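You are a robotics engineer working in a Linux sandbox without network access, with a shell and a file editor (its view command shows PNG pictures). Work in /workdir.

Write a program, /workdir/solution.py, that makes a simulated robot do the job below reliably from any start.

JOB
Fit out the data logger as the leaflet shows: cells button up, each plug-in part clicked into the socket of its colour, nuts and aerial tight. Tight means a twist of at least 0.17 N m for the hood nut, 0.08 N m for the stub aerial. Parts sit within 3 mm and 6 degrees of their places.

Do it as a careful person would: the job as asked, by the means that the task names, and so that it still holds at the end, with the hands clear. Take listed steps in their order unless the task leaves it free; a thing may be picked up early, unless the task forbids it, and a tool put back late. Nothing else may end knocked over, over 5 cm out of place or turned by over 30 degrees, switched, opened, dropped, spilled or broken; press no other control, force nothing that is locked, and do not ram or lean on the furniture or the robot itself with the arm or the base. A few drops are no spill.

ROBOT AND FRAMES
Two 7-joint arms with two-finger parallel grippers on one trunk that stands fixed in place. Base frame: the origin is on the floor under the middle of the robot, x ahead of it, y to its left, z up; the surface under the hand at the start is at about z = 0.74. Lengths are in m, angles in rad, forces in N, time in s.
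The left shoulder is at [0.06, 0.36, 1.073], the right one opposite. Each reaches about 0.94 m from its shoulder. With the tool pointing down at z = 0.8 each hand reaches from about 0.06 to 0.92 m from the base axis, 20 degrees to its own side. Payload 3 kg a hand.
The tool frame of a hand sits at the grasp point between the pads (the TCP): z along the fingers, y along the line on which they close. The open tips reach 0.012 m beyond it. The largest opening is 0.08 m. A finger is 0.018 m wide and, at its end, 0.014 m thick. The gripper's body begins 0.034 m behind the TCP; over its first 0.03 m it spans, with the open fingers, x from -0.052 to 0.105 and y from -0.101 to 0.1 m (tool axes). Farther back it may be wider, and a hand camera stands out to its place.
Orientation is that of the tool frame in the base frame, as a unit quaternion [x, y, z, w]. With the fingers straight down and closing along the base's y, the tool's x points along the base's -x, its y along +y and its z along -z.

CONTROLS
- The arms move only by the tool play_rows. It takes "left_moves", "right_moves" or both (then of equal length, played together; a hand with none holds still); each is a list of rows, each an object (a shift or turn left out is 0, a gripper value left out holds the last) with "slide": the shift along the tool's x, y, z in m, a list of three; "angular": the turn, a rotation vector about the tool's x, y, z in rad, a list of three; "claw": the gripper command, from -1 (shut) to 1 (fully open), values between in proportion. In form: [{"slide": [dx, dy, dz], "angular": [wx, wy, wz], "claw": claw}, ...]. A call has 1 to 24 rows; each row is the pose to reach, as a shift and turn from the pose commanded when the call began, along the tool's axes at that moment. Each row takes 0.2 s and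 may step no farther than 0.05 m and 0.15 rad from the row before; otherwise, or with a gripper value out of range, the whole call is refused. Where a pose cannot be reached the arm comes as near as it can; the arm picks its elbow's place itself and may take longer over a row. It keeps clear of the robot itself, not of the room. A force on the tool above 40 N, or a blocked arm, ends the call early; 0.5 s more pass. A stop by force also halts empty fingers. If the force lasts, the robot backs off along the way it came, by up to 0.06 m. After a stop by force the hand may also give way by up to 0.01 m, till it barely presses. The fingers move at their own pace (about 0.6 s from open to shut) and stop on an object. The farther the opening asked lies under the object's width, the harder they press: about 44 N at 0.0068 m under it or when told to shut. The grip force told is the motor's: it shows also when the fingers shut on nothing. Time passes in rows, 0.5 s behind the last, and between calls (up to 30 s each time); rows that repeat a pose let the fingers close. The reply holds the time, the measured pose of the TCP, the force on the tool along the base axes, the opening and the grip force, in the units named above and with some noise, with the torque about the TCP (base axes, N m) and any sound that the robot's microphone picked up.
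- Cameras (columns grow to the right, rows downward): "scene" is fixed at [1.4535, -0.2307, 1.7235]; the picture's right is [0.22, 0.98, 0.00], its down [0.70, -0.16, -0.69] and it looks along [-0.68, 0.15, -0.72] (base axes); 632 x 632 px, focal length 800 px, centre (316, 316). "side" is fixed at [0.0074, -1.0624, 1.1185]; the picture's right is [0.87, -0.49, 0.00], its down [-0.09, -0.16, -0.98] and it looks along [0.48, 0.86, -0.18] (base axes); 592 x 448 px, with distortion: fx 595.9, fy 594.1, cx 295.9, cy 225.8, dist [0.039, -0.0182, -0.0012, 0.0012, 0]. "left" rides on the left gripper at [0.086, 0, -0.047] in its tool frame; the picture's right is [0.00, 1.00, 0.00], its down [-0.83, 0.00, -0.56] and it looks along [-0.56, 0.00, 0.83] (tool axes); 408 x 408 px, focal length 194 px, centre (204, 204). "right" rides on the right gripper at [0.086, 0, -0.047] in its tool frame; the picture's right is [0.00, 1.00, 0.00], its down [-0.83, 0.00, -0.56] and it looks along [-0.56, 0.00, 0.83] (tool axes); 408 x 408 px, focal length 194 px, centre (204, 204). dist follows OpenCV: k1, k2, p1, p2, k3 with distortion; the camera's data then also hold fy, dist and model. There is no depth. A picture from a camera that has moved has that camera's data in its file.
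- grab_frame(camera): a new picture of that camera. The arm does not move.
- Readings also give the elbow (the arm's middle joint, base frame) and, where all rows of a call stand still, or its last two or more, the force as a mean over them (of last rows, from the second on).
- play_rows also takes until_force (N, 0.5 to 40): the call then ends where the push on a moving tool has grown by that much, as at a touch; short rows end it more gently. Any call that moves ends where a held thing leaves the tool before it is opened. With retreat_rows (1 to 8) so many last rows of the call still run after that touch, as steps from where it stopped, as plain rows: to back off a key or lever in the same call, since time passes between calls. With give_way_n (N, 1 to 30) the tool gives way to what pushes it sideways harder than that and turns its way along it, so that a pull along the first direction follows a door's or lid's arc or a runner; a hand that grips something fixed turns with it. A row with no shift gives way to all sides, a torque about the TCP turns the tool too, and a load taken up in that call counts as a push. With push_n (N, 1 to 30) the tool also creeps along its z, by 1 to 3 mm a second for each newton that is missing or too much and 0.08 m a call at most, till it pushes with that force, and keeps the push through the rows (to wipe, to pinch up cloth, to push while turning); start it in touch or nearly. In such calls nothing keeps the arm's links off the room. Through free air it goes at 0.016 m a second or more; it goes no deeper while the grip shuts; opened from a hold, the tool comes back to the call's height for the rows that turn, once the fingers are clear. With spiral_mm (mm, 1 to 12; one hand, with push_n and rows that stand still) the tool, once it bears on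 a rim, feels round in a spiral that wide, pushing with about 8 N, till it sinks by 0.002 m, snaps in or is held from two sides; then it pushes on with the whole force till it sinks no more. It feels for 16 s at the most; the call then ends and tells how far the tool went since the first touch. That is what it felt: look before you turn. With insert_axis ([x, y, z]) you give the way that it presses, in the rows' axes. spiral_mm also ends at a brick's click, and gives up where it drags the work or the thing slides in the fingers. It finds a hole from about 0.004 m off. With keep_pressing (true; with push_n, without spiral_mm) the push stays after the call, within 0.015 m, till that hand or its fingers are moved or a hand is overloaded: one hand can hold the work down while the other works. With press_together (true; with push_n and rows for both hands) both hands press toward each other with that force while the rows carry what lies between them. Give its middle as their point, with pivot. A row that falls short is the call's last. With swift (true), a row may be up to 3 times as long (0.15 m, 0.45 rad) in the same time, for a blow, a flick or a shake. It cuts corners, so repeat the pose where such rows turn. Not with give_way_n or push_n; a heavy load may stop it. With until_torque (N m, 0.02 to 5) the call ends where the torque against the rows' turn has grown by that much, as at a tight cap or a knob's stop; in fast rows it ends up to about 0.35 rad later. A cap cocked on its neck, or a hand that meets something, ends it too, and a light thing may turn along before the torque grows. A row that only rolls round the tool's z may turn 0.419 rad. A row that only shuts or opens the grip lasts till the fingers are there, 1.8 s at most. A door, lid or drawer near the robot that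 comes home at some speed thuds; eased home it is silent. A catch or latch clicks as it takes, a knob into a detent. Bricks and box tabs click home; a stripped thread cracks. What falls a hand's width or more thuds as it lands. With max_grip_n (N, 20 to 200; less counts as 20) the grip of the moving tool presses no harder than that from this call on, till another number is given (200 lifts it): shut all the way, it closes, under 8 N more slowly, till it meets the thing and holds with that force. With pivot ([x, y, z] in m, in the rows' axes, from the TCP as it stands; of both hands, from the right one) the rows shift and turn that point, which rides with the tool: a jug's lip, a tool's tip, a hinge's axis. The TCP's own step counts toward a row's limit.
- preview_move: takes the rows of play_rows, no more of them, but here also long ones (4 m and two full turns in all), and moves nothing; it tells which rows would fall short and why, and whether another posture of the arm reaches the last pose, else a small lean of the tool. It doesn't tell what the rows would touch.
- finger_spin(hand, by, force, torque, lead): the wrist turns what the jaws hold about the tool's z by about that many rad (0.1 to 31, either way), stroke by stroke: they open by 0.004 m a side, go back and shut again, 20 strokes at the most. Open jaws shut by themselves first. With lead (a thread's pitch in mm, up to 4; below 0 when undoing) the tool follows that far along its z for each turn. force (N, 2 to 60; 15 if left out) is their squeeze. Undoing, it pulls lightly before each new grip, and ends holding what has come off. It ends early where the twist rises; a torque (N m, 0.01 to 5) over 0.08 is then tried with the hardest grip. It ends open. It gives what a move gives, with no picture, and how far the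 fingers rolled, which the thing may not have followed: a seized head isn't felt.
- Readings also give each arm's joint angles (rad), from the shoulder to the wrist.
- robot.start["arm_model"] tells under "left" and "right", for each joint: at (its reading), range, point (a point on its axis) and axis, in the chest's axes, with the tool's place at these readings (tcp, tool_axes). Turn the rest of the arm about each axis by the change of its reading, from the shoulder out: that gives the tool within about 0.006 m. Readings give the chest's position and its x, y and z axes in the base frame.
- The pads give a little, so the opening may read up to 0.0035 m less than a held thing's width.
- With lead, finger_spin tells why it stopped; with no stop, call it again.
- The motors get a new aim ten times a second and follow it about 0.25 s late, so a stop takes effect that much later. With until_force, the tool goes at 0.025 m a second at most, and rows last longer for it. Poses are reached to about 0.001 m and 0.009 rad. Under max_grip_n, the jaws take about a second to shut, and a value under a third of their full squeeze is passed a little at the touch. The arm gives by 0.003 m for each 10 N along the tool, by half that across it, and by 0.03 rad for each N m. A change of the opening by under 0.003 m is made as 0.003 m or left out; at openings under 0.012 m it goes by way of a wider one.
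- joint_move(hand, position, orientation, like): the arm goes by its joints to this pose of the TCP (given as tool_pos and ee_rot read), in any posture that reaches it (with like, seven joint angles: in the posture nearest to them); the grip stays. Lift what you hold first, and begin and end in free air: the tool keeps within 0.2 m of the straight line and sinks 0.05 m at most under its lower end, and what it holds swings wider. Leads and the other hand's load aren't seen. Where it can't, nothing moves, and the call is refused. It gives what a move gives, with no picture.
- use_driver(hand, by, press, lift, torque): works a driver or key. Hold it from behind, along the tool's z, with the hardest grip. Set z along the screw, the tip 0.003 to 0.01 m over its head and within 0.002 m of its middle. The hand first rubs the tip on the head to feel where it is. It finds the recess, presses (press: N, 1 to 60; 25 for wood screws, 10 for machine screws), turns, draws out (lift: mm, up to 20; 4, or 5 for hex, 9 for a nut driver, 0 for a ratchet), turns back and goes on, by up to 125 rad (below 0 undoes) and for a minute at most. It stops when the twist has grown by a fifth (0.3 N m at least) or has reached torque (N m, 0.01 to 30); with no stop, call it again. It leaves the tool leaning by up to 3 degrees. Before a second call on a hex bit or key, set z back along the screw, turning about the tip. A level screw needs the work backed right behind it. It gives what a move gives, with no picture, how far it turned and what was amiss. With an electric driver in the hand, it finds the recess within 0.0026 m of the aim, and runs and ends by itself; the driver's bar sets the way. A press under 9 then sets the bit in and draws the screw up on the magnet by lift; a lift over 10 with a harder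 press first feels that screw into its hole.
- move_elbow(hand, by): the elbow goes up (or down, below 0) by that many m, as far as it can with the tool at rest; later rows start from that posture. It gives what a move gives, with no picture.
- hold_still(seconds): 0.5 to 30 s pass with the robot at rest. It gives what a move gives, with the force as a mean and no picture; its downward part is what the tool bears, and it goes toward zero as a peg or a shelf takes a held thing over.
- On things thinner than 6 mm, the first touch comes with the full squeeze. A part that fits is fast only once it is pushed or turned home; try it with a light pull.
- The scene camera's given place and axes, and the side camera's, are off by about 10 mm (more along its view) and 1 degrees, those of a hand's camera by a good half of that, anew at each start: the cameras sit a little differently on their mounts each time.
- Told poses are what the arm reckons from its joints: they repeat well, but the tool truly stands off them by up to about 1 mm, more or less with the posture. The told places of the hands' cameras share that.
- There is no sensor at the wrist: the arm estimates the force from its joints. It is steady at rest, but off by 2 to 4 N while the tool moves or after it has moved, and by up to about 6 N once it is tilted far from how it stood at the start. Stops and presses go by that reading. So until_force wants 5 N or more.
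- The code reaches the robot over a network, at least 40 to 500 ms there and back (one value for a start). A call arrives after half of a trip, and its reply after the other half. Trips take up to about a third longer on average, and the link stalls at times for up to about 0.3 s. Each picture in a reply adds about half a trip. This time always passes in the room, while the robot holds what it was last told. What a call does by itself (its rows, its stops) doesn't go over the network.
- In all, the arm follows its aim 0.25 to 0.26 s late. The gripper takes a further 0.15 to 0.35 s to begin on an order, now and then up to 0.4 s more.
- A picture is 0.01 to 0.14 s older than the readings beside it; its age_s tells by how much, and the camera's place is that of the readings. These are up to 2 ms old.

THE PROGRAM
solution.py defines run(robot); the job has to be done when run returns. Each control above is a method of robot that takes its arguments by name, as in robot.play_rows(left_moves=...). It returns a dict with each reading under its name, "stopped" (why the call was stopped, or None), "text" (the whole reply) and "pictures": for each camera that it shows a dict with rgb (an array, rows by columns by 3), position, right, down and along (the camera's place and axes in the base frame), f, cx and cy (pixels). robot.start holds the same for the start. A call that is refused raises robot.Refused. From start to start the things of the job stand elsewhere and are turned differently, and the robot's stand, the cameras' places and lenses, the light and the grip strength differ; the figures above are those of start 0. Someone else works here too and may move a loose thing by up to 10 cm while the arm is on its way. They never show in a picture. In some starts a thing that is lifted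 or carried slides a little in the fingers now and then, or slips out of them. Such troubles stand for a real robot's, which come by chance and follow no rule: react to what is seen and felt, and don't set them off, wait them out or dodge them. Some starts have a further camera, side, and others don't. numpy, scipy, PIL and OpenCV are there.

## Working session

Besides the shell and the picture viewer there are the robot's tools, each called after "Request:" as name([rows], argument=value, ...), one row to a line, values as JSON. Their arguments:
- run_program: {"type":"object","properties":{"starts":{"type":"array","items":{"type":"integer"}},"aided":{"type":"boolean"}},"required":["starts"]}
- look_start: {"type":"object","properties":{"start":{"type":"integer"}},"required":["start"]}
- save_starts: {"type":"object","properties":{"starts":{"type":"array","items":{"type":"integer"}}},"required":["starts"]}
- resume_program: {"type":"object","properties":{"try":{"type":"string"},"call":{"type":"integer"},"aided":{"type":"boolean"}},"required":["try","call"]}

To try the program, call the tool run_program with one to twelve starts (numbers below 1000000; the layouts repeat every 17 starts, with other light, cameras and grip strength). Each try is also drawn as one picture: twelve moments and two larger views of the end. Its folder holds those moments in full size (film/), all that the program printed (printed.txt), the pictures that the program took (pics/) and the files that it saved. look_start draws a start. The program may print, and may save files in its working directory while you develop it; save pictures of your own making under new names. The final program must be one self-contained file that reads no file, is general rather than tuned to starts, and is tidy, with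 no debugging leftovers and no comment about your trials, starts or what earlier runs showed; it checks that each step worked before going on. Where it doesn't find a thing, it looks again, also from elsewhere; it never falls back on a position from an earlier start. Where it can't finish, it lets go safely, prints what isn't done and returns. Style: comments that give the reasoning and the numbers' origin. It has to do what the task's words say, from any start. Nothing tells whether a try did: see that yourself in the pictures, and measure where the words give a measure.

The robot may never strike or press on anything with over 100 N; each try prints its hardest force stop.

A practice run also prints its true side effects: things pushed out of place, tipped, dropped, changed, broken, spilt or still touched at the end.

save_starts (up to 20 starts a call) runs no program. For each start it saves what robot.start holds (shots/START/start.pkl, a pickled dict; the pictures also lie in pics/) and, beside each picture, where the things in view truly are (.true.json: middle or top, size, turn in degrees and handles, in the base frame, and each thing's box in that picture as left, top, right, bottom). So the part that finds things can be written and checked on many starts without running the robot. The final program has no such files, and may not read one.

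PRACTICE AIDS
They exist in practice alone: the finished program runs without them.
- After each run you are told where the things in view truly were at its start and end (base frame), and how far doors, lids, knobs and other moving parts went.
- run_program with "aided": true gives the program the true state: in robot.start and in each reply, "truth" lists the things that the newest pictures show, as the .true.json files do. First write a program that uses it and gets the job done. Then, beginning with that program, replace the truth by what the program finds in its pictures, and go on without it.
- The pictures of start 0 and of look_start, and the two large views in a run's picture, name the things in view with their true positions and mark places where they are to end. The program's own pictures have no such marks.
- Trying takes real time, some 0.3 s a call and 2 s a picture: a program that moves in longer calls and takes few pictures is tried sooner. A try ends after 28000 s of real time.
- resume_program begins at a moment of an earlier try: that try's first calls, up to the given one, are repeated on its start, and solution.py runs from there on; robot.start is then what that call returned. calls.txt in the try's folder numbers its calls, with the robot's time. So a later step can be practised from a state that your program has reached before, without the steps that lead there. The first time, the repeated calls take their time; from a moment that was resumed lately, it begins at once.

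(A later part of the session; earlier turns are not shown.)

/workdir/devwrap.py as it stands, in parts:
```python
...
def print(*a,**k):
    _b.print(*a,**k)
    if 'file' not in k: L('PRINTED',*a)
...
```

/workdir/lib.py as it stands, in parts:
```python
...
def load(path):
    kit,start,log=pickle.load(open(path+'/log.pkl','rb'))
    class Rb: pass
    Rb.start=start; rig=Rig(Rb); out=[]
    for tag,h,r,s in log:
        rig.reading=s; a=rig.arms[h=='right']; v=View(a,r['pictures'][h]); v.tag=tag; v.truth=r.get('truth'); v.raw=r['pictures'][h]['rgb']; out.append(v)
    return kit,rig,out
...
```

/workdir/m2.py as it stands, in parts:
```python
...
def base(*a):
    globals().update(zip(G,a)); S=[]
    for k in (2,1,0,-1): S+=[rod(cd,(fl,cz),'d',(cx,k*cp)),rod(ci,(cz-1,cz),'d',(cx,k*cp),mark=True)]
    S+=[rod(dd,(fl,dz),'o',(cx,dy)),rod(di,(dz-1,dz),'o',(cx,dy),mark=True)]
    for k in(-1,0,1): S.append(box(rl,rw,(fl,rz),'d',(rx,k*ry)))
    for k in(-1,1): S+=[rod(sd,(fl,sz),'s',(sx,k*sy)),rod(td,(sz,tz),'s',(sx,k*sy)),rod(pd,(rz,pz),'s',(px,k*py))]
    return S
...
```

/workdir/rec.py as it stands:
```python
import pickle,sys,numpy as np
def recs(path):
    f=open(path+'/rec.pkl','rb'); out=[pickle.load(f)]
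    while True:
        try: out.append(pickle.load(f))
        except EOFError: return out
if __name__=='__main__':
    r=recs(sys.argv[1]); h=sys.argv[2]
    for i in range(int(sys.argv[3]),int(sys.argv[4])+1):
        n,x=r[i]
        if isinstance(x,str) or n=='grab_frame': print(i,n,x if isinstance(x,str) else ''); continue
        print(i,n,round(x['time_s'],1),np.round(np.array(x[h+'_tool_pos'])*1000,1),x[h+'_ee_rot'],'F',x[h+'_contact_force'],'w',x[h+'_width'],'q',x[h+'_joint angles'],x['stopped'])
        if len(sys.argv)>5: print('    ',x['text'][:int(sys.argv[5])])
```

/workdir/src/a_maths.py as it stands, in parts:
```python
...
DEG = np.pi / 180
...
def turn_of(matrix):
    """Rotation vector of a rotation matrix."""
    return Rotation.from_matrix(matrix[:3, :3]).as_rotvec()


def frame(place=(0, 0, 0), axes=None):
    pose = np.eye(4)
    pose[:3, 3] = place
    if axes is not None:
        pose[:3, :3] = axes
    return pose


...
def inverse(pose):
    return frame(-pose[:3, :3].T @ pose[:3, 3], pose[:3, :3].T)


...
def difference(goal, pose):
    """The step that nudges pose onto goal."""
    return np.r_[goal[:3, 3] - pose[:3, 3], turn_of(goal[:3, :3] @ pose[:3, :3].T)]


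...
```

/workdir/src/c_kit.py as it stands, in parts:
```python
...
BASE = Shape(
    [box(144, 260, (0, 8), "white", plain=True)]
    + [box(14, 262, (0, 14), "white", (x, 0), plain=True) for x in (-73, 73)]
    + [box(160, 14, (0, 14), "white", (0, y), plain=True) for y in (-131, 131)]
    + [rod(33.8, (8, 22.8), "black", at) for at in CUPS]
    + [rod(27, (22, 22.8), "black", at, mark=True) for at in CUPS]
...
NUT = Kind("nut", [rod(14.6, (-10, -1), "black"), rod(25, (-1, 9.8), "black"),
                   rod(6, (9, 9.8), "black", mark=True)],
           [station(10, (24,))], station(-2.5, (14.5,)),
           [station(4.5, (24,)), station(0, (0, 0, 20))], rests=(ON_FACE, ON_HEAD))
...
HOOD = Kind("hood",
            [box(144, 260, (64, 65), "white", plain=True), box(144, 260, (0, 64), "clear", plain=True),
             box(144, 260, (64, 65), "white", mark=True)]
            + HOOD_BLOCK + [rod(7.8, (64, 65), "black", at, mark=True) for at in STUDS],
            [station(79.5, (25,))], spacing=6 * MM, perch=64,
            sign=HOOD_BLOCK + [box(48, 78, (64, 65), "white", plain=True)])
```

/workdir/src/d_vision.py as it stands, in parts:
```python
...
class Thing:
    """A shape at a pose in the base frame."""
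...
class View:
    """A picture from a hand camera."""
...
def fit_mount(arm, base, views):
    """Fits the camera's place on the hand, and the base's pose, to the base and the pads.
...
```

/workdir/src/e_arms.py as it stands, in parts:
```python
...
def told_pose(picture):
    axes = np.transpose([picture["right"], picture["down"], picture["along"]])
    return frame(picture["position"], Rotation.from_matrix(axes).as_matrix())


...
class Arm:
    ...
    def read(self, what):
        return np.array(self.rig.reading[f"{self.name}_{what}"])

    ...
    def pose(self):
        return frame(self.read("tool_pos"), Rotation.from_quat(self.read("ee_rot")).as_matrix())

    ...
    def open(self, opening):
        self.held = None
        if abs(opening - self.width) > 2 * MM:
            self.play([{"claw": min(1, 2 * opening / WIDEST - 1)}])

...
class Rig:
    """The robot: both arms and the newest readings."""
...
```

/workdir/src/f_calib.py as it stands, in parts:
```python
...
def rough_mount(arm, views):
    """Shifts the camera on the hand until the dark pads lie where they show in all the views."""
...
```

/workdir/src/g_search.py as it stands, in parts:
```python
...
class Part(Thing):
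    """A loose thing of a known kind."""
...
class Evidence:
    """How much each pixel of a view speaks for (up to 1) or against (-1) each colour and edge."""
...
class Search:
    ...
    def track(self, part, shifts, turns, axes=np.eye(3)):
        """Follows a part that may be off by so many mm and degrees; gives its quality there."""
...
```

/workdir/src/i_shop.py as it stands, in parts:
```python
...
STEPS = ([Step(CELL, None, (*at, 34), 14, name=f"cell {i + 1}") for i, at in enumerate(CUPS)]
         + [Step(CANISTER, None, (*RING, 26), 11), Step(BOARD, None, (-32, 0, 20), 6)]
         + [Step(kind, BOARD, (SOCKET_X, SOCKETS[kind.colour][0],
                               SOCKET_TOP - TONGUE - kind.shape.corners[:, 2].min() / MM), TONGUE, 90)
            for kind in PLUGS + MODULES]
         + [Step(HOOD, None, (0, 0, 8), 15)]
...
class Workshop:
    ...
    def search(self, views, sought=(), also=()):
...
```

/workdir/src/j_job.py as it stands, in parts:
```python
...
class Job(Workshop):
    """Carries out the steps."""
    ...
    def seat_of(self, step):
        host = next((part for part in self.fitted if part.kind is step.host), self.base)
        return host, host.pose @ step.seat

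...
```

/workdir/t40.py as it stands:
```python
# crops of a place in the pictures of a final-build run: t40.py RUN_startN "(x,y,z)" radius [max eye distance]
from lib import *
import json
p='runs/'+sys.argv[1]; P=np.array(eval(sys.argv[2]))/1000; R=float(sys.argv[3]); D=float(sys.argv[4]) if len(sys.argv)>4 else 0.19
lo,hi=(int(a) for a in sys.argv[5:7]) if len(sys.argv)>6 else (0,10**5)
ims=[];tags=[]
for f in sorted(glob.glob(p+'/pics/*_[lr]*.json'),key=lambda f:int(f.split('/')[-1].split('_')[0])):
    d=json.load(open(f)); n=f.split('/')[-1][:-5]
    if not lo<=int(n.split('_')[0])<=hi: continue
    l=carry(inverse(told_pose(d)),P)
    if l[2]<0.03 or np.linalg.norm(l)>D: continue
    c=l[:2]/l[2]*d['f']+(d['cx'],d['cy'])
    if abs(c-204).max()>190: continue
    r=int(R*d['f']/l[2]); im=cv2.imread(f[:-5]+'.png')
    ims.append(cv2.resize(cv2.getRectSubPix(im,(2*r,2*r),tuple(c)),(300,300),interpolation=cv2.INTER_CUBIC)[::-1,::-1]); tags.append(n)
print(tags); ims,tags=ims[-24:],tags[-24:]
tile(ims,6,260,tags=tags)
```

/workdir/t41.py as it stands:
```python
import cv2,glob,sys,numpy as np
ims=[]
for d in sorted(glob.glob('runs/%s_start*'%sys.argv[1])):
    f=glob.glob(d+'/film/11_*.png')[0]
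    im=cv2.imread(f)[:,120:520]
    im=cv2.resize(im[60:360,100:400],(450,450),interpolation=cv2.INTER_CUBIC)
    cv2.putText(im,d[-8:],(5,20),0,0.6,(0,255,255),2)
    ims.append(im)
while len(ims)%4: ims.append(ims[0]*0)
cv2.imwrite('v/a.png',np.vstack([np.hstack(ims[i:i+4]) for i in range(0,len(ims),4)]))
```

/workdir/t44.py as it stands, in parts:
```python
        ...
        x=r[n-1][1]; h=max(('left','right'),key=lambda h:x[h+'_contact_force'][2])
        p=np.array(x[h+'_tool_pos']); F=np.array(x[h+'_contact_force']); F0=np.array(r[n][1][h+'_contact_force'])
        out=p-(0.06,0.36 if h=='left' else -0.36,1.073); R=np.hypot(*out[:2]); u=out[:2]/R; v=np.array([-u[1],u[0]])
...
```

View /workdir/v/a.png

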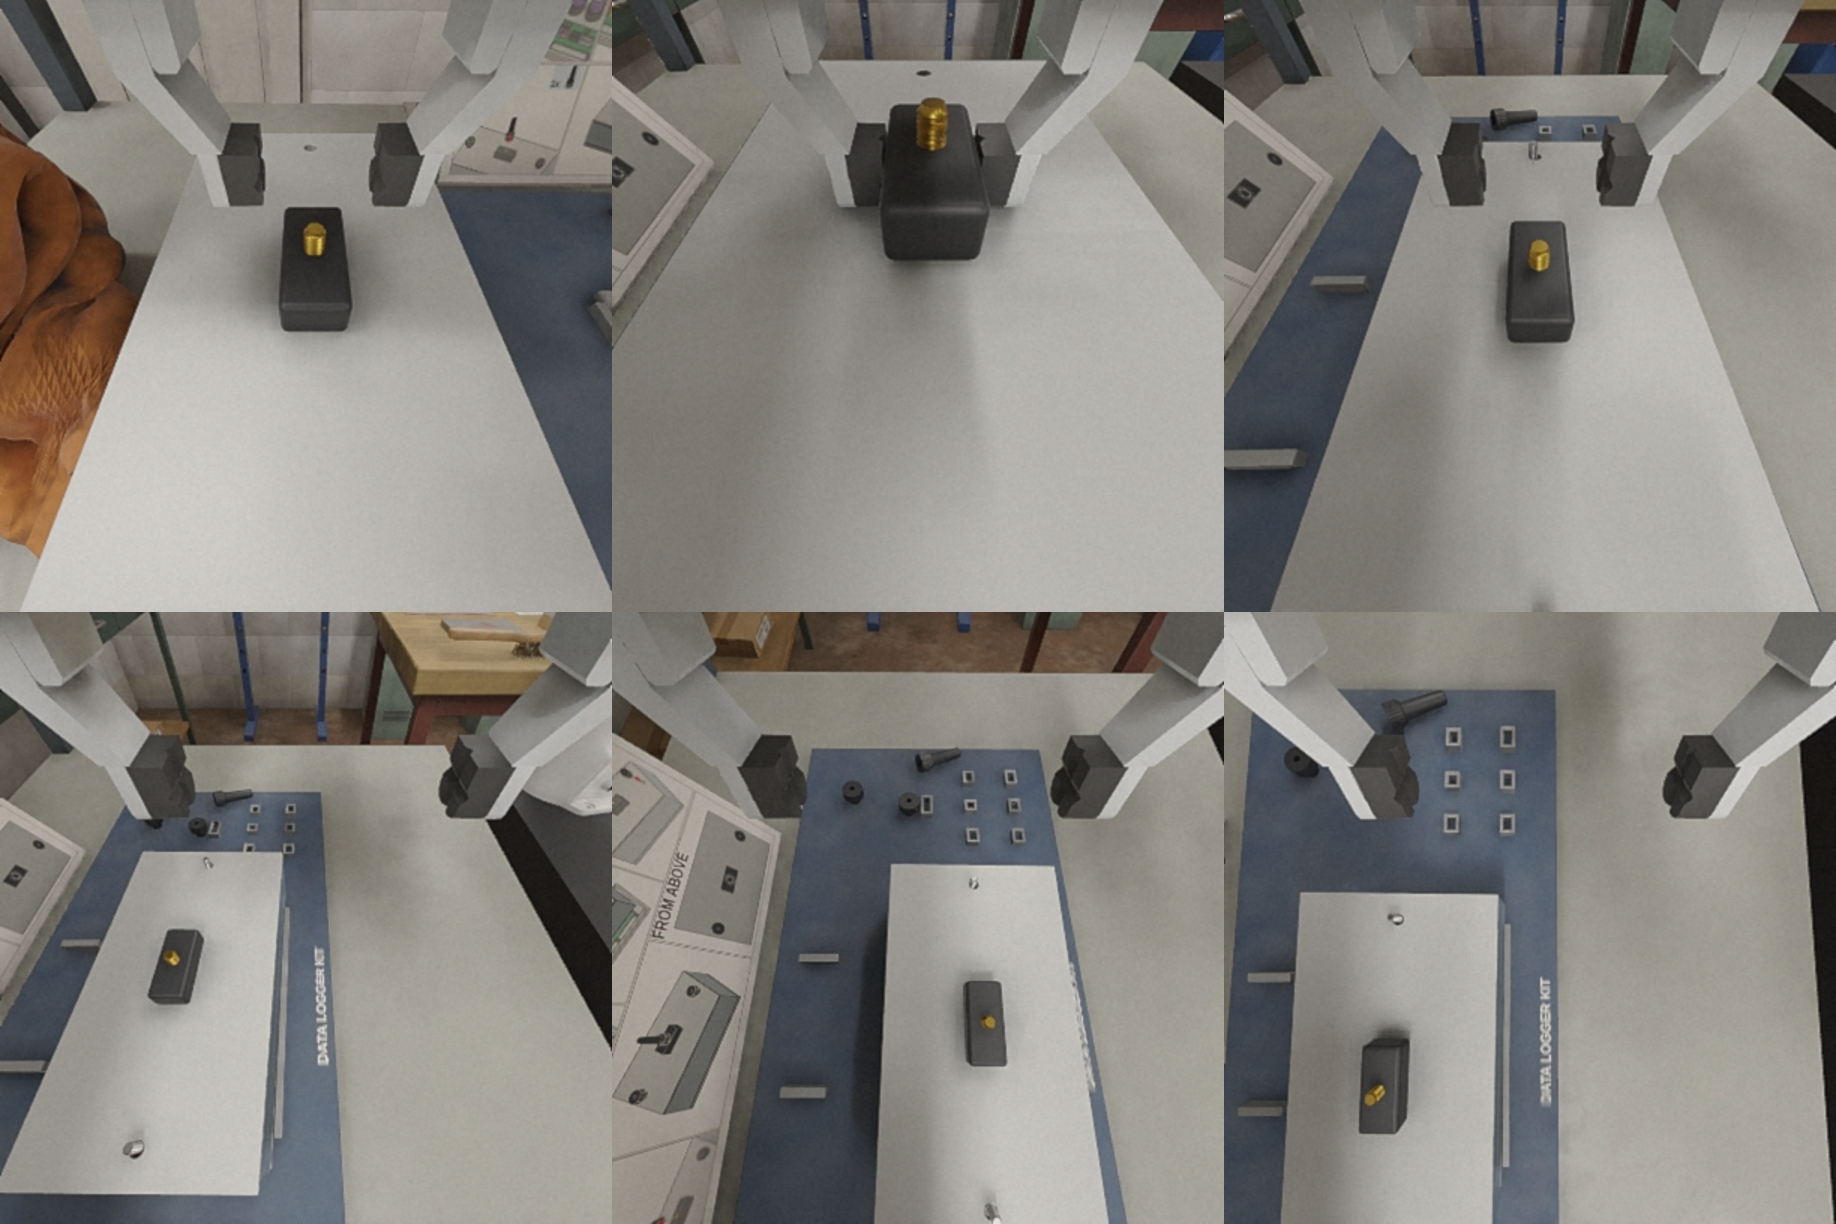

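```bash
cd /workdir; python - <<'P'
import glob,re,numpy as np
np.set_printoptions(precision=1,suppress=True)
for f in sorted(glob.glob('runs/0*/log.txt')):
    if int(f[5:8])<14: continue
    L=open(f).read().split('\n')
    for i,l in enumerate(L):
        if 'FITTED hood' in l or 'TROUBLE in confirm : the hood' in l:
            ins=[x for x in L[max(0,i-12):i] if 'inserted' in x]
            jig=sum('jiggle moved' in x for x in L[max(0,i-12):i])
            m=re.search(r'moved \[(.*?)\] q (\S+)\s+ERR \[(.*?)\]',L[i-1])
            if not m: continue
            d=np.array(m[1].split(),float); e=np.array(m[3].split(),float)
            ext=130*abs(d[3])*np.pi/180+72*abs(d[4])*np.pi/180
            print(f[5:-8].ljust(13),'OK ' if 'FITTED' in l else 'BAD',d,'true dz %.1f'%(d[2]-e[2]),'corner %.1f'%(d[2]+ext),'jig',jig,ins[-1].split('inserted')[1] if ins else '')
P
sed -n 1,181p src/b_solids.py | grep -n "def \|class "
```

```text
015_start0    OK  [ 0.5  0.7 -0.2 -0.2 -0.2  0.7] true dz 0.6 corner 0.5 jig 0 
015_start2    OK  [ 0.7 -0.9  0.2 -0.1 -0.1  0.1] true dz 0.5 corner 0.6 jig 0 
015_start5    OK  [-0.1 -1.   0.3 -0.2  0.1  0.1] true dz 0.8 corner 0.9 jig 0 
015_start9    OK  [ 0.3  0.5  0.3 -0.2 -0.1  0. ] true dz 0.8 corner 0.9 jig 0 
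016_start1    BAD [ 0.1  0.5  4.5 -0.1 -0.2  0.1] true dz 4.7 corner 5.0 jig 0  True [ 0.2 -0.6  4.1]
016_start10   OK  [ 0.5  0.6  0.6 -0.1  0.2 -0.1] true dz 0.6 corner 1.1 jig 0  True [ 0.5 -0.3  0.9]
016_start12   OK  [ 0.6 -2.8 -0.1 -0.1  0.2 -0.2] true dz 0.3 corner 0.4 jig 0  True [ 1.  -0.3 -0.1]
016_start4    BAD [ 1.2 -3.3 11.4 -2.9  0.2  0. ] true dz 12.1 corner 18.2 jig 0  True [ 0.9  1.9 11.7]
016_start4    OK  [-1.6 -0.2 -0.7 -0.2  0.3 -0.8] true dz 0.0 corner 0.1 jig 0  True [-0.3  0.3  1.5]
016_start7    OK  [ 0.5 -0.4  0.1 -0.2 -0.1  0. ] true dz 0.2 corner 0.7 jig 0  True [ 0.6 -0.1 -0.1]
016_start8    OK  [ 0.8  0.   0.3 -0.1 -0.1 -0.1] true dz 0.2 corner 0.7 jig 0  True [ 0.9 -0.   1.2]
018_start19   OK  [-0.3  0.5 -0.4 -0.   0.2  0.2] true dz 0.7 corner -0.1 jig 1  True [ 0.5 -0.4 -0.4]
018_start20   OK  [ 0.4 -1.   1.1 -0.  -0.2 -0.3] true dz 1.2 corner 1.4 jig 0  True [ 0.3 -0.9  0.9]
018_start26   OK  [-0.2  0.2 -0.2 -0.2 -0.  -0. ] true dz 0.2 corner 0.3 jig 0  True [-0.6  0.1 -0.5]
018_start30   OK  [-0.2 -0.2  0.2 -0.2 -0.3 -0.3] true dz 0.6 corner 1.0 jig 0  True [-0.3 -1.1  0.8]
018_start31   OK  [ 0.8  0.5  0.8 -0.1 -0.1  0.3] true dz 1.2 corner 1.2 jig 0  True [ 0.5 -0.7  0.7]
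018_start32   OK  [ 0.3  0.4  0.1 -0.2 -0.1  0.6] true dz 0.0 corner 0.7 jig 1  True [-0.  -1.3 -0.5]
019_start33   OK  [ 0.5  0.2  0.6 -0.2 -0.3  0. ] true dz 0.4 corner 1.4 jig 1  True [ 0.4 -1.1  0.2]
019_start35   OK  [ 0.1  0.1 -0.1 -0.   0.4 -0.5] true dz 0.8 corner 0.4 jig 1  True [ 0.3 -0.8 -0.6]
019_start37   OK  [ 0.2  0.4  0.4 -0.2 -0.1  0.1] true dz 0.5 corner 1.0 jig 0  True [ 0.4 -0.4  0.5]
019_start40   OK  [ 0.7 -1.2  0.3 -0.1  0.1 -0.1] true dz 0.7 corner 0.7 jig 0  True [ 0.2 -2.9 -0.6]
019_start41   OK  [-0.2  0.7 -0.5 -0.1  0.5  0.1] true dz 0.2 corner 0.4 jig 0  True [-0.4  0.1 -0.4]
019_start48   OK  [-0.2  1.2  0.3 -0.1  0.1 -0.1] true dz 0.3 corner 0.7 jig 0  True [-0.2 -0.8  0.2]
020_start51   OK  [ 0.6 -0.2 -1.1 -0.1  0.   0.4] true dz 0.0 corner -0.9 jig 0  True [ 0.1  1.1 -1.3]
020_start56   OK  [ 0.7  0.3  0.7 -0.3 -0.2  0.8] true dz 0.3 corner 1.6 jig 1  True [ 0.4 -0.7  0.3]
020_start58   OK  [ 0.3 -0.9 -0.2 -0.1 -0.2 -0. ] true dz 0.6 corner 0.3 jig 1  True [ 0.1  0.7 -0.5]
020_start60   OK  [ 0.4 -0.1  0.2 -0.2 -0.2  0.4] true dz 0.1 corner 0.9 jig 1  True [-0.  -1.3  0. ]
020_start62   OK  [ 0.6 -1.4 -0.4 -0.1 -0.  -0.3] true dz -0.1 corner -0.2 jig 0  True [0.6 0.1 0.7]
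020_start63   OK  [ 0.7 -0.6  0.2 -0.2  0.1  0. ] true dz 0.8 corner 0.8 jig 0  True [0.5 0.3 0.4]
020_start64   OK  [ 0.1  0.4 -0.5 -0.3  0.4  0.3] true dz 0.3 corner 0.7 jig 0  True [ 0.4 -0.1 -0.4]
020_start66   OK  [ 1.1 -1.2  1.1 -0.2 -0.1  0. ] true dz 1.5 corner 1.7 jig 0  True [0.9 0.2 1.2]
028_start108  OK  [-0.6  0.1 -0.9 -0.2  0.7  0.3] true dz -0.6 corner 0.4 jig 0  True [-0.6 -0.  -0.9]
028_start112  OK  [ 0.3  0.2  1.2 -0.2 -0.1  0.1] true dz 1.0 corner 1.8 jig 0  True [ 0.4 -0.2  1. ]
028_start125  OK  [-0.5  0.3  0.9 -0.1  0.5  0.2] true dz 0.8 corner 1.8 jig 1  True [-0.1 -0.5  0.3]
028_start126  OK  [-0.1  0.9  0.2 -0.2 -0.2 -0.1] true dz 0.2 corner 0.9 jig 0  True [ 0.1 -0.1 -0.1]
028_start127  OK  [-0.4 -0.1  0.8  0.   0.2 -0.1] true dz 1.0 corner 1.1 jig 0  True [0.2 0.  1.1]
028_start128  OK  [-0.   0.5  0.4 -0.1  0.2 -0. ] true dz 0.4 corner 0.9 jig 0  True [ 0.  -0.6 -0.1]
028_start129  OK  [-0.4  0.2  0.2 -0.2  0.2 -0.2] true dz 0.4 corner 0.9 jig 0  True [-0.4 -0.1  0.4]
028_start130  BAD [-0.4  0.2  3.1 -0.2  0.3  0.2] true dz 3.9 corner 3.9 jig 3  True [ 0.3 -0.5  2.6]
028_start130  OK  [-0.4 -0.3 -1.2 -0.2 -0.1  0.2] true dz -0.1 corner -0.6 jig 1  True [-0.3 -1.  -1.2]
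5:class Solid:
12:    def __init__(self, lower, upper, colour, smooth=False, plain=False, mark=False):
26:    def edges(self):
36:    def skin(self, spacing):
54:    def gap(self, points):
58:    def hides(self, points, eye):
68:def spread(length, spacing):
74:def box(x, y, z, colour, at=(0, 0), foot=None, foot_at=None, **flags):
76:    def outline(size, middle, height):
83:def rod(diameter, z, colour, at=(0, 0), foot=None, **flags):
87:    def outline(d, height):
94:def sphere_directions(count):
104:class Shape:
107:    def __init__(self, solids, spacing=3 * MM):
121:    def gap(self, points):
124:    def hides(self, points, eye):
134:    def visible_edges(self, eye):
143:    def skin(self):
151:    def bulk(self):
157:    def aspects(self):
179:def evenly(weights, count):
```

Request:
save_starts(starts=[145])

```text
shots/145: start.pkl, pics/000_scene.true.json, pics/000_right.true.json, pics/000_left.true.json, pics/000_side.true.json
```

```bash
cd /workdir; ls runs/030_start145/pics/*.png | sed 's/.*\///' | sort -n | head -20 | tr '\n' ' '; echo; grep -n grab_frame runs/030_start145/calls.txt | head -12; cat runs/030_start145/pics/746_left.json; python t41.py 030
```

```text
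000_left.png 000_right.png 000_scene.png 000_side.png 002_left.png 006_left.png 009_left.png 013_left.png 016_left.png 022_right.png 025_right.png 029_right.png 033_right.png 038_left.png 042_left.png 046_left.png 049_left.png 054_right.png 058_right.png 061_right.png 
2:2 1.4 s grab_frame
5:5 6.2 s grab_frame
8:8 9.9 s grab_frame
11:11 14.6 s grab_frame
14:14 18.3 s grab_frame
18:18 25.9 s grab_frame
21:21 29.6 s grab_frame
24:24 34.4 s grab_frame
27:27 38.0 s grab_frame
31:31 46.4 s grab_frame
34:34 49.4 s grab_frame
37:37 53.5 s grab_frame
{"position": [0.6114, 0.1259, 0.9351], "right": [0.9999, -0.0127, 0.0005], "down": [-0.0108, -0.8248, 0.5653], "along": [-0.0068, -0.5652, -0.8249], "f": 194.5, "cx": 204.0, "cy": 204.0, "age_s": 0.029}
```

View /workdir/v/a.png

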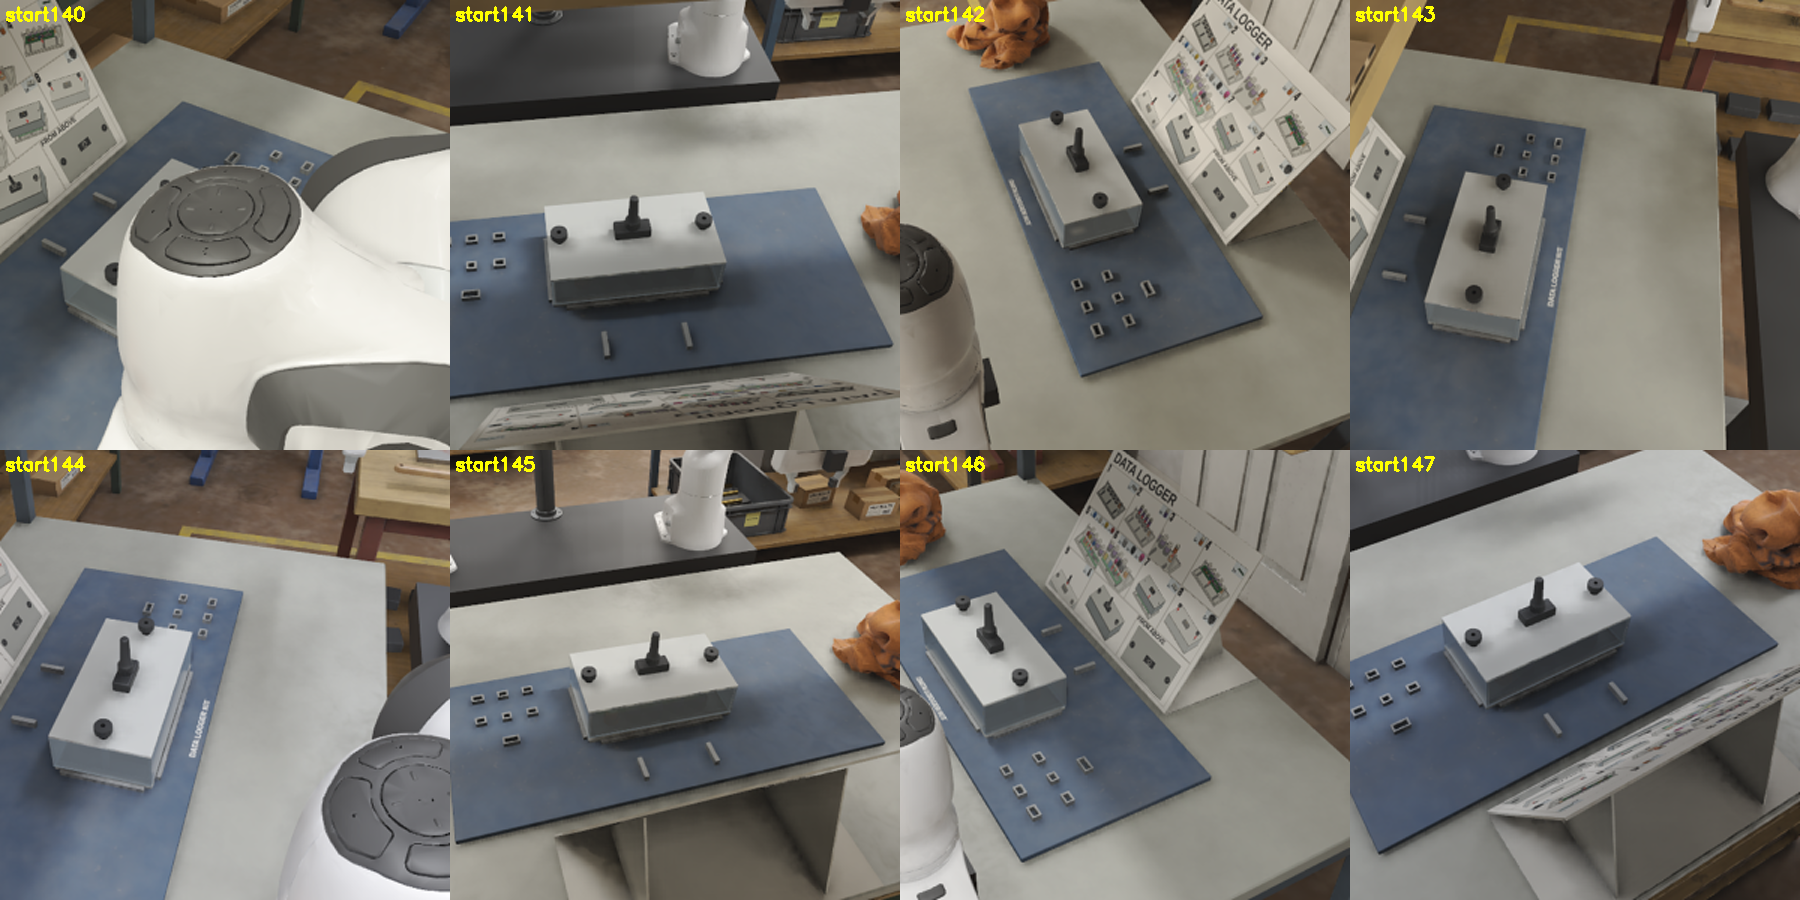

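```bash
cd /workdir; cat > t46.py <<'P'
# offline calibration of 030_start145, and the hood's pose in its confirming views
from lib import *
import json
D='runs/030_start145'
start=pickle.load(open('shots/145/start.pkl','rb'))
class Rb: pass
Rb.start=start; rig=Rig(Rb)
def view(n,w=0.08):
    f=glob.glob(f'{D}/pics/{n:03}_*.json')[0]; h=f[:-5].split('_')[-1]; a=rig.arms[h=='right']
    p=json.load(open(f)); p['rgb']=cv2.imread(f[:-5]+'.png')[:,:,::-1].copy()
    t=told_pose(p)@inverse(a.told_mount)
    rig.reading={**rig.reading,h+'_tool_pos':t[:3,3],h+'_ee_rot':Rotation.from_matrix(t[:3,:3]).as_quat(),h+'_width':w}
    v=View(a,p); v.raw=p['rgb']; return v
for a,ns in zip(rig.arms,((6,9,13,16),(22,25,29,33))):
    vs=[view(n) for n in ns]; rough_mount(a,vs); m,pose=max(map(rough_kit,vs),key=lambda f:f[0]); base=Thing(BASE,pose)
    print(a.name,m,fit_mount(a,base,vs),base.place*1000,turn_of(base.pose)/DEG)
    for v in vs: Evidence(v,base.pose,[base])
j=Job.__new__(Job); j.base=base; j.gone=[]; j.phantoms=[]; j.failures=[]; j.seating=j.doubted=None; j.loose=[]; j.fitted=[]
for s in STEPS[:14]:
    p=Part(s.kind,j.seat_of(s)[1]); p.step=s; j.fitted.append(p)
hood=j.fitted[-1]; seat=hood.pose
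vs=[view(746,0.036)]+[view(n) for n in(750,754,757)]
for k in range(4):
    hood.pose=seat; q=j.search(vs,[hood]).track(hood,(1,1,5),1); d=difference(hood.pose,seat)
    print(q,d[:3]*1000,d[3:]/DEG,'rise',np.ptp(HOOD.shape.corners,axis=0)[:2]*hood.pose[2,:2]*1000)
hood.pose=seat
K=[s.kind for s in STEPS]
loose=[Part(NUT,frame((0.667,-0.211,0.76))),Part(NUT,frame((0.737,-0.229,0.76)))]
st=dict(base=base.pose,loose=[(K.index(p.kind),p.pose,0) for p in loose],fitted=[(K.index(p.kind),p.pose,0) for p in j.fitted[:13]],steps=list(range(13)),
        arms=[{k:v for k,v in a.__dict__.items() if k not in('rig','held')} for a in rig.arms],calls=0,reading={k:v for k,v in rig.reading.items() if k!='pictures'})
pickle.dump(st,open('v/resume145.pkl','wb'))
P
python t46.py; python t40.py 030_start140 "(610,90,860)" 0.06 0.3 880 2000
```

```text
left 0.5136513113975525 0.4256140714152147 [611.04  38.61 750.15] [-0.07 -0.04 -0.41]
right 0.5019985437393188 0.3480306531887271 [610.2   41.11 750.84] [ 0.02 -0.06 -0.02]
0.5485239309321358 [-0.55 -3.83  0.76] [-1.81  0.59 -1.05] rise [-1.29 -8.12]
0.5485234097226773 [-0.54 -3.83  0.77] [-1.8   0.58 -1.05] rise [-1.27 -8.08]
0.5484564940776412 [-0.57 -3.84  0.75] [-1.82  0.6  -1.04] rise [-1.33 -8.16]
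0.5485347831248952 [-0.59 -3.84  0.74] [-1.84  0.62 -1.04] rise [-1.38 -8.26]
['880_right', '895_right', '934_left', '945_left']
```

View /workdir/v/a.png

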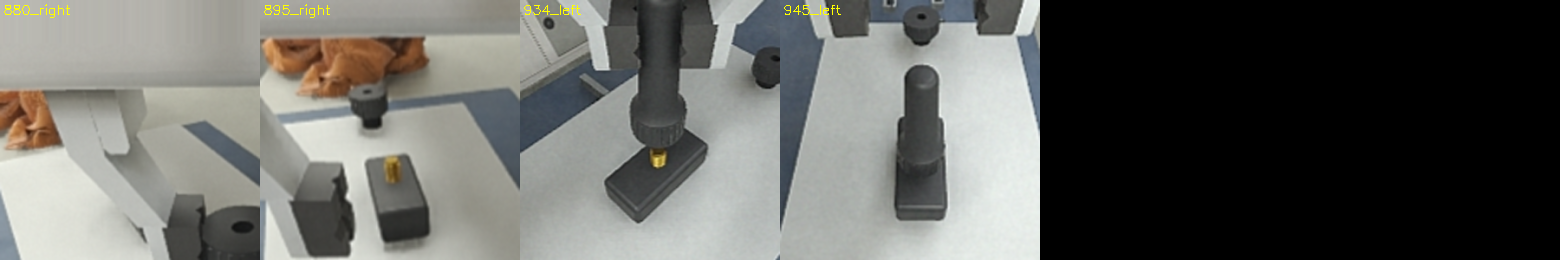

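```bash
cd /workdir; python - <<'P'
import glob,re,numpy as np
np.set_printoptions(precision=1,suppress=True)
for f in sorted(glob.glob('runs/0*/log.txt')):
    if int(f[5:8])<14: continue
    L=open(f).read().split('\n')
    for i,l in enumerate(L):
        if 'FITTED circuit' in l or 'TROUBLE in confirm : the circuit' in l:
            ins=[x for x in L[max(0,i-12):i] if 'inserted' in x]
            m=re.search(r'moved \[(.*?)\] q (\S+)\s+ERR \[(.*?)\]',L[i-1])
            if not m: continue
            d=np.array(m[1].split(),float); e=np.array(m[3].split(),float)
            print(f[5:-8].ljust(13),'OK ' if 'FITTED' in l else 'BAD',d,'true dz %.1f'%(d[2]-e[2]),'rise %.1f %.1f'%(194*abs(d[3])*np.pi/180,50*abs(d[4])*np.pi/180),ins[-1].split('inserted')[1] if ins else '')
P
grep -h calibrate runs/028_start*/log.txt runs/020_start*/log.txt | cut -c20-
```

```text
014_start5    OK  [-0.3 -1.1 -0.4 -0.3  0.7 -0.3] true dz 0.1 rise 1.0 0.6 
015_start0    OK  [-0.8  0.5 -0.2  0.   0.7  0.4] true dz 0.7 rise 0.0 0.6 
015_start13   OK  [-0.1  0.1 -0.  -0.1  0.8 -0.1] true dz 0.2 rise 0.3 0.7 
015_start2    OK  [ 0.7  0.2  0.2 -0.1  1.4 -0.1] true dz 0.2 rise 0.3 1.2 
015_start5    OK  [ 0.7 -0.7 -0.2 -0.2  0.6 -0.2] true dz 0.5 rise 0.7 0.5 
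015_start9    OK  [ 0.4  0.  -0.3 -0.2  1.  -0.2] true dz 0.3 rise 0.7 0.9 
016_start1    OK  [ 0.2 -0.2  0.  -0.   0.7 -0. ] true dz 0.5 rise 0.0 0.6  True [ 0.4 -0.4 -1.1]
016_start10   OK  [ 0.5 -0.6 -0.7 -0.3  0.7  0.2] true dz -0.1 rise 1.0 0.6  True [ 0.7 -0.4  0. ]
016_start11   OK  [ 0.3 -0.9 -0.4 -0.2  0.6 -0. ] true dz -0.2 rise 0.7 0.5  True [ 0.4 -0.6  0.4]
016_start12   OK  [ 0.6 -0.7 -1.1 -0.   0.8 -0.2] true dz -0.5 rise 0.0 0.7  True [ 0.  -0.8 -0.9]
016_start4    OK  [ 0.4  0.2 -0.5 -0.1  1.1 -0.1] true dz 0.3 rise 0.3 1.0  True [ 0.7  0.5 -0. ]
016_start6    OK  [-0.1 -0.3 -0.5  0.   0.5  0.6] true dz 0.7 rise 0.0 0.4  True [ 0.1 -0.6 -0.1]
016_start7    OK  [-0.   0.4  0.3  0.2  0.9  0. ] true dz 0.0 rise 0.7 0.8  True [-0.1 -1.  -0.4]
016_start8    OK  [ 0.2  0.2 -0.1  0.1  0.5  0. ] true dz 0.0 rise 0.3 0.4  True [0.4 0.  0. ]
018_start17   OK  [ 0.2 -0.5 -0.4 -0.1  1.2 -0.2] true dz 0.0 rise 0.3 1.0  True [ 0.4 -0.  -0.2]
018_start19   OK  [ 0.6 -0.3 -0.3 -0.1  0.8  0.2] true dz 0.8 rise 0.3 0.7  True [ 0.5 -0.5 -0.3]
018_start20   OK  [-0.2 -0.2 -0.3 -0.3  0.  -0.4] true dz 0.9 rise 1.0 0.0  True [-0.2  0.3  0.4]
018_start22   OK  [ 0.7  0.1  0.  -0.1  0.8  0. ] true dz 0.5 rise 0.3 0.7  True [0.9 0.  0.1]
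018_start26   OK  [ 0.3  0.4 -0.6 -0.   0.7 -0.4] true dz 0.1 rise 0.0 0.6  True [ 0.5 -0.  -0.7]
018_start30   OK  [ 0.7 -1.2 -0.6 -0.   0.4  0.5] true dz -0.2 rise 0.0 0.3  True [ 0.6 -0.2  1.6]
018_start31   OK  [ 0.7  0.4 -0.1  0.1  0.2  0.1] true dz 0.3 rise 0.3 0.2  True [ 0.5 -0.3 -0.3]
018_start32   OK  [ 0.4  0.1 -0.   0.   0.8  0.1] true dz -0.1 rise 0.0 0.7  True [ 0.3 -0.6 -0.6]
019_start33   OK  [-0.5  0.2 -0.4  0.1  0.6 -0.1] true dz -0.1 rise 0.3 0.5  True [0.1 0.1 0.1]
019_start35   OK  [ 0.7  0.7 -0.3 -0.   0.3 -0.1] true dz 0.6 rise 0.0 0.3  True [ 0.4  0.2 -0.6]
019_start37   OK  [ 0.1  0.  -0.4  0.1  0.2 -0. ] true dz 0.0 rise 0.3 0.2  True [ 0.3 -0.3 -0.4]
019_start39   OK  [ 0.6 -0.6 -0.4 -0.1  0.9 -0. ] true dz 0.2 rise 0.3 0.8  True [ 0.2 -0.6 -0. ]
019_start40   OK  [ 0.   0.9 -0.1  0.3  1.2 -0.2] true dz 0.4 rise 1.0 1.0  True [-0.3  0.6 -0.5]
019_start41   OK  [-0.1  0.4 -0.4  0.2  0.5 -0.2] true dz -0.2 rise 0.7 0.4  True [-0.3  0.5 -0.4]
019_start48   OK  [-0.1 -0.4 -0.3  0.1  0.7  0.3] true dz 0.1 rise 0.3 0.6  True [ 0.1 -0.6 -0.3]
020_start51   OK  [-0.4  0.8 -0.7 -0.1  1.  -0.3] true dz 0.6 rise 0.3 0.9  True [-0.2 -0.8 -0.7]
020_start56   OK  [-0.4  0.7 -0.4 -0.1  0.6  0.1] true dz -0.6 rise 0.3 0.5  True [ 0.5  0.4 -0.8]
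020_start58   OK  [ 0.2  0.6 -0.2  0.3  0.9  0.3] true dz 0.6 rise 1.0 0.8  True [0.3 0.3 0.3]
020_start60   OK  [ 0.4 -0.2 -0.3 -0.   0.8  0.1] true dz -0.2 rise 0.0 0.7  True [ 0.7 -0.1 -0.1]
020_start62   OK  [-0.2  0.5 -0.2  0.   0.9 -0.2] true dz 0.2 rise 0.0 0.8  True [-0.2  0.  -0.3]
020_start63   OK  [ 0.4 -0.7 -0.2 -0.1  1.1 -0.1] true dz 0.6 rise 0.3 1.0  True [ 0.4 -0.5 -0.5]
020_start64   OK  [ 1.   0.6 -0.4 -0.4 -0.2  0. ] true dz 0.4 rise 1.4 0.2  True [ 0.7  0.2 -0.9]
020_start66   OK  [ 0.3 -1.  -0.  -0.1  1.2 -0. ] true dz 0.3 rise 0.3 1.0  True [ 0.4 -0.8 -0.7]
028_start108  OK  [-0.  -0.9 -0.7 -0.8  0.5  0.2] true dz -1.2 rise 2.7 0.4  True [-0.7 -0.1 -1.7]
028_start112  OK  [-0.3  0.3 -0.4 -0.3  0.9 -0. ] true dz -0.4 rise 1.0 0.8  True [-0.6 -0.3 -0.6]
028_start125  OK  [-1.  -0.7  0.2  0.1  0.8  0.4] true dz 0.5 rise 0.3 0.7  True [-0.3 -0.1 -0.4]
028_start126  OK  [-0.4  0.3  0.1  0.1  1.4  0. ] true dz 0.2 rise 0.3 1.2  True [-0.1  0.2  0.1]
028_start127  OK  [ 0.4 -1.7 -1.2 -0.4  0.3 -0.3] true dz -0.3 rise 1.4 0.3  True [ 0.1 -0.  -0.4]
028_start128  OK  [ 0.9  0.4 -0.3  0.   1.   0. ] true dz 0.1 rise 0.0 0.9  True [ 0.4  0.1 -1. ]
028_start129  OK  [ 0.4 -0.1 -0.4 -0.2  1.1 -0. ] true dz 0.0 rise 0.7 1.0  True [0.3 0.9 0.9]
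028_start130  OK  [-0.3 -0.8 -0.8 -0.2  0.5 -0. ] true dz 0.3 rise 0.7 0.4  True [ 0.1 -0.6 -1.5]
alibrate left 4 [ -0.    6.    4.7   1.2   0.5 -10.9] [660.3  -9.8 750.2]
alibrate right 4 [ 1.7  4.9  1.4  1.7 -4.   8.6] [661.6 -10.6 751.4]
alibrate left 4 [  4.6   1.9 -15.4  -5.7  -3.1   8.5] [660.3  90.4 750.9]
alibrate right 4 [ 3.7 -0.5 -1.1  4.  -3.4 20.7] [659.8  90.1 749.9]
alibrate left 4 [ 2.9 -3.3 -7.3 -9.5  3.4  1.8] [660.  -10.4 750.8]
alibrate right 4 [-1.7  5.8 -6.7  8.8 -8.1  8.8] [660.1 -10.3 750. ]
alibrate left 4 [  3.8   5.8  -0.3  -3.2 -13.9 -11.7] [609.9 -59.4 750.4]
alibrate right 4 [ 0.2 -4.8  3.5  7.2 -0.5  5.2] [609.7 -59.3 750.6]
alibrate left 4 [ 3.4 -8.6 -9.2  0.2  6.9  6.3] [610.2  -9.7 750.9]
alibrate right 4 [-3.2 -4.8  0.1 -1.9 -7.8 -7.8] [610.1 -10.6 749.9]
alibrate left 4 [-6.5 -5.1  2.6  1.9  0.5 -1.1] [610.3  40.6 750.3]
alibrate right 4 [-6.4 -2.1  1.6  5.  -1.4 -9.5] [609.9  40.7 750.4]
alibrate left 4 [-2.6 -0.1  5.9  2.4  0.7 -3.1] [660.4  89.9 750.6]
alibrate right 4 [ 5.3 -3.9  1.   2.5 -9.9 -3. ] [660.1  90.  750.4]
alibrate left 4 [ 9.3  5.  -3.9 -2.   5.1 -0.7] [609.9  90.6 749.7]
alibrate right 4 [10.5  3.6 -7.5 -2.2  4.6 12.9] [610.6  90.9 750.9]
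alibrate left 4 [-5.3 -6.3  8.1  6.6 -3.9  1.8] [610.2  90.4 749.5]
alibrate right 4 [-6.   1.2 -3.7  5.2  7.9 17.7] [610.3  89.7 750.8]
alibrate left 4 [ -0.7   4.   -6.5 -14.8  -6.4 -16.8] [610.6  89.3 750.9]
alibrate right 4 [  5.3  -1.  -13.7   2.6   3.8   6. ] [610.   89.6 750.6]
alibrate left 4 [ 2.9 -2.   7.9 -9.2  7.5  1.1] [609.4 -59.8 749.8]
alibrate right 4 [2.5 6.1 1.5 2.1 4.5 8.5] [609.6 -59.9 750.2]
alibrate left 4 [ 0.4  4.  -0.5  1.3  2.3 -4. ] [610.5  40.9 750.7]
alibrate right 4 [ 1.8  0.7 -8.9  7.2 -5.  23.7] [609.4  41.3 750.7]
alibrate left 4 [-2.3 -3.8  5.3  2.6 -9.1 -5.6] [610.2  90.1 750.5]
alibrate right 4 [ 2.4  1.5 -0.1 -5.6  2.3 -1.4] [609.7  90.4 750.9]
alibrate left 4 [-7.6 -0.4 16.1  6.6 13.  -0.5] [710.   39.7 750.2]
calibrate right 4 [  3.5   3.7 -11.5  -4.1  -3.3  12.6] [709.7  39.8 750. ]
alibrate left 4 [  5.3   0.7  -2.2 -16.3  -7.1  -7.8] [659.2 -10.  749.6]
alibrate right 4 [-11.6   0.1   2.8   6.3  -1.2   3.2] [660.1  -9.9 750.5]
alibrate left 4 [-4.8 -1.4 14.4  2.3  7.7 -0.2] [660.5  90.5 750.3]
alibrate right 4 [ 8.  -5.5 -9.9 -2.8 -3.9 -1.7] [659.5  90.3 749.2]
```

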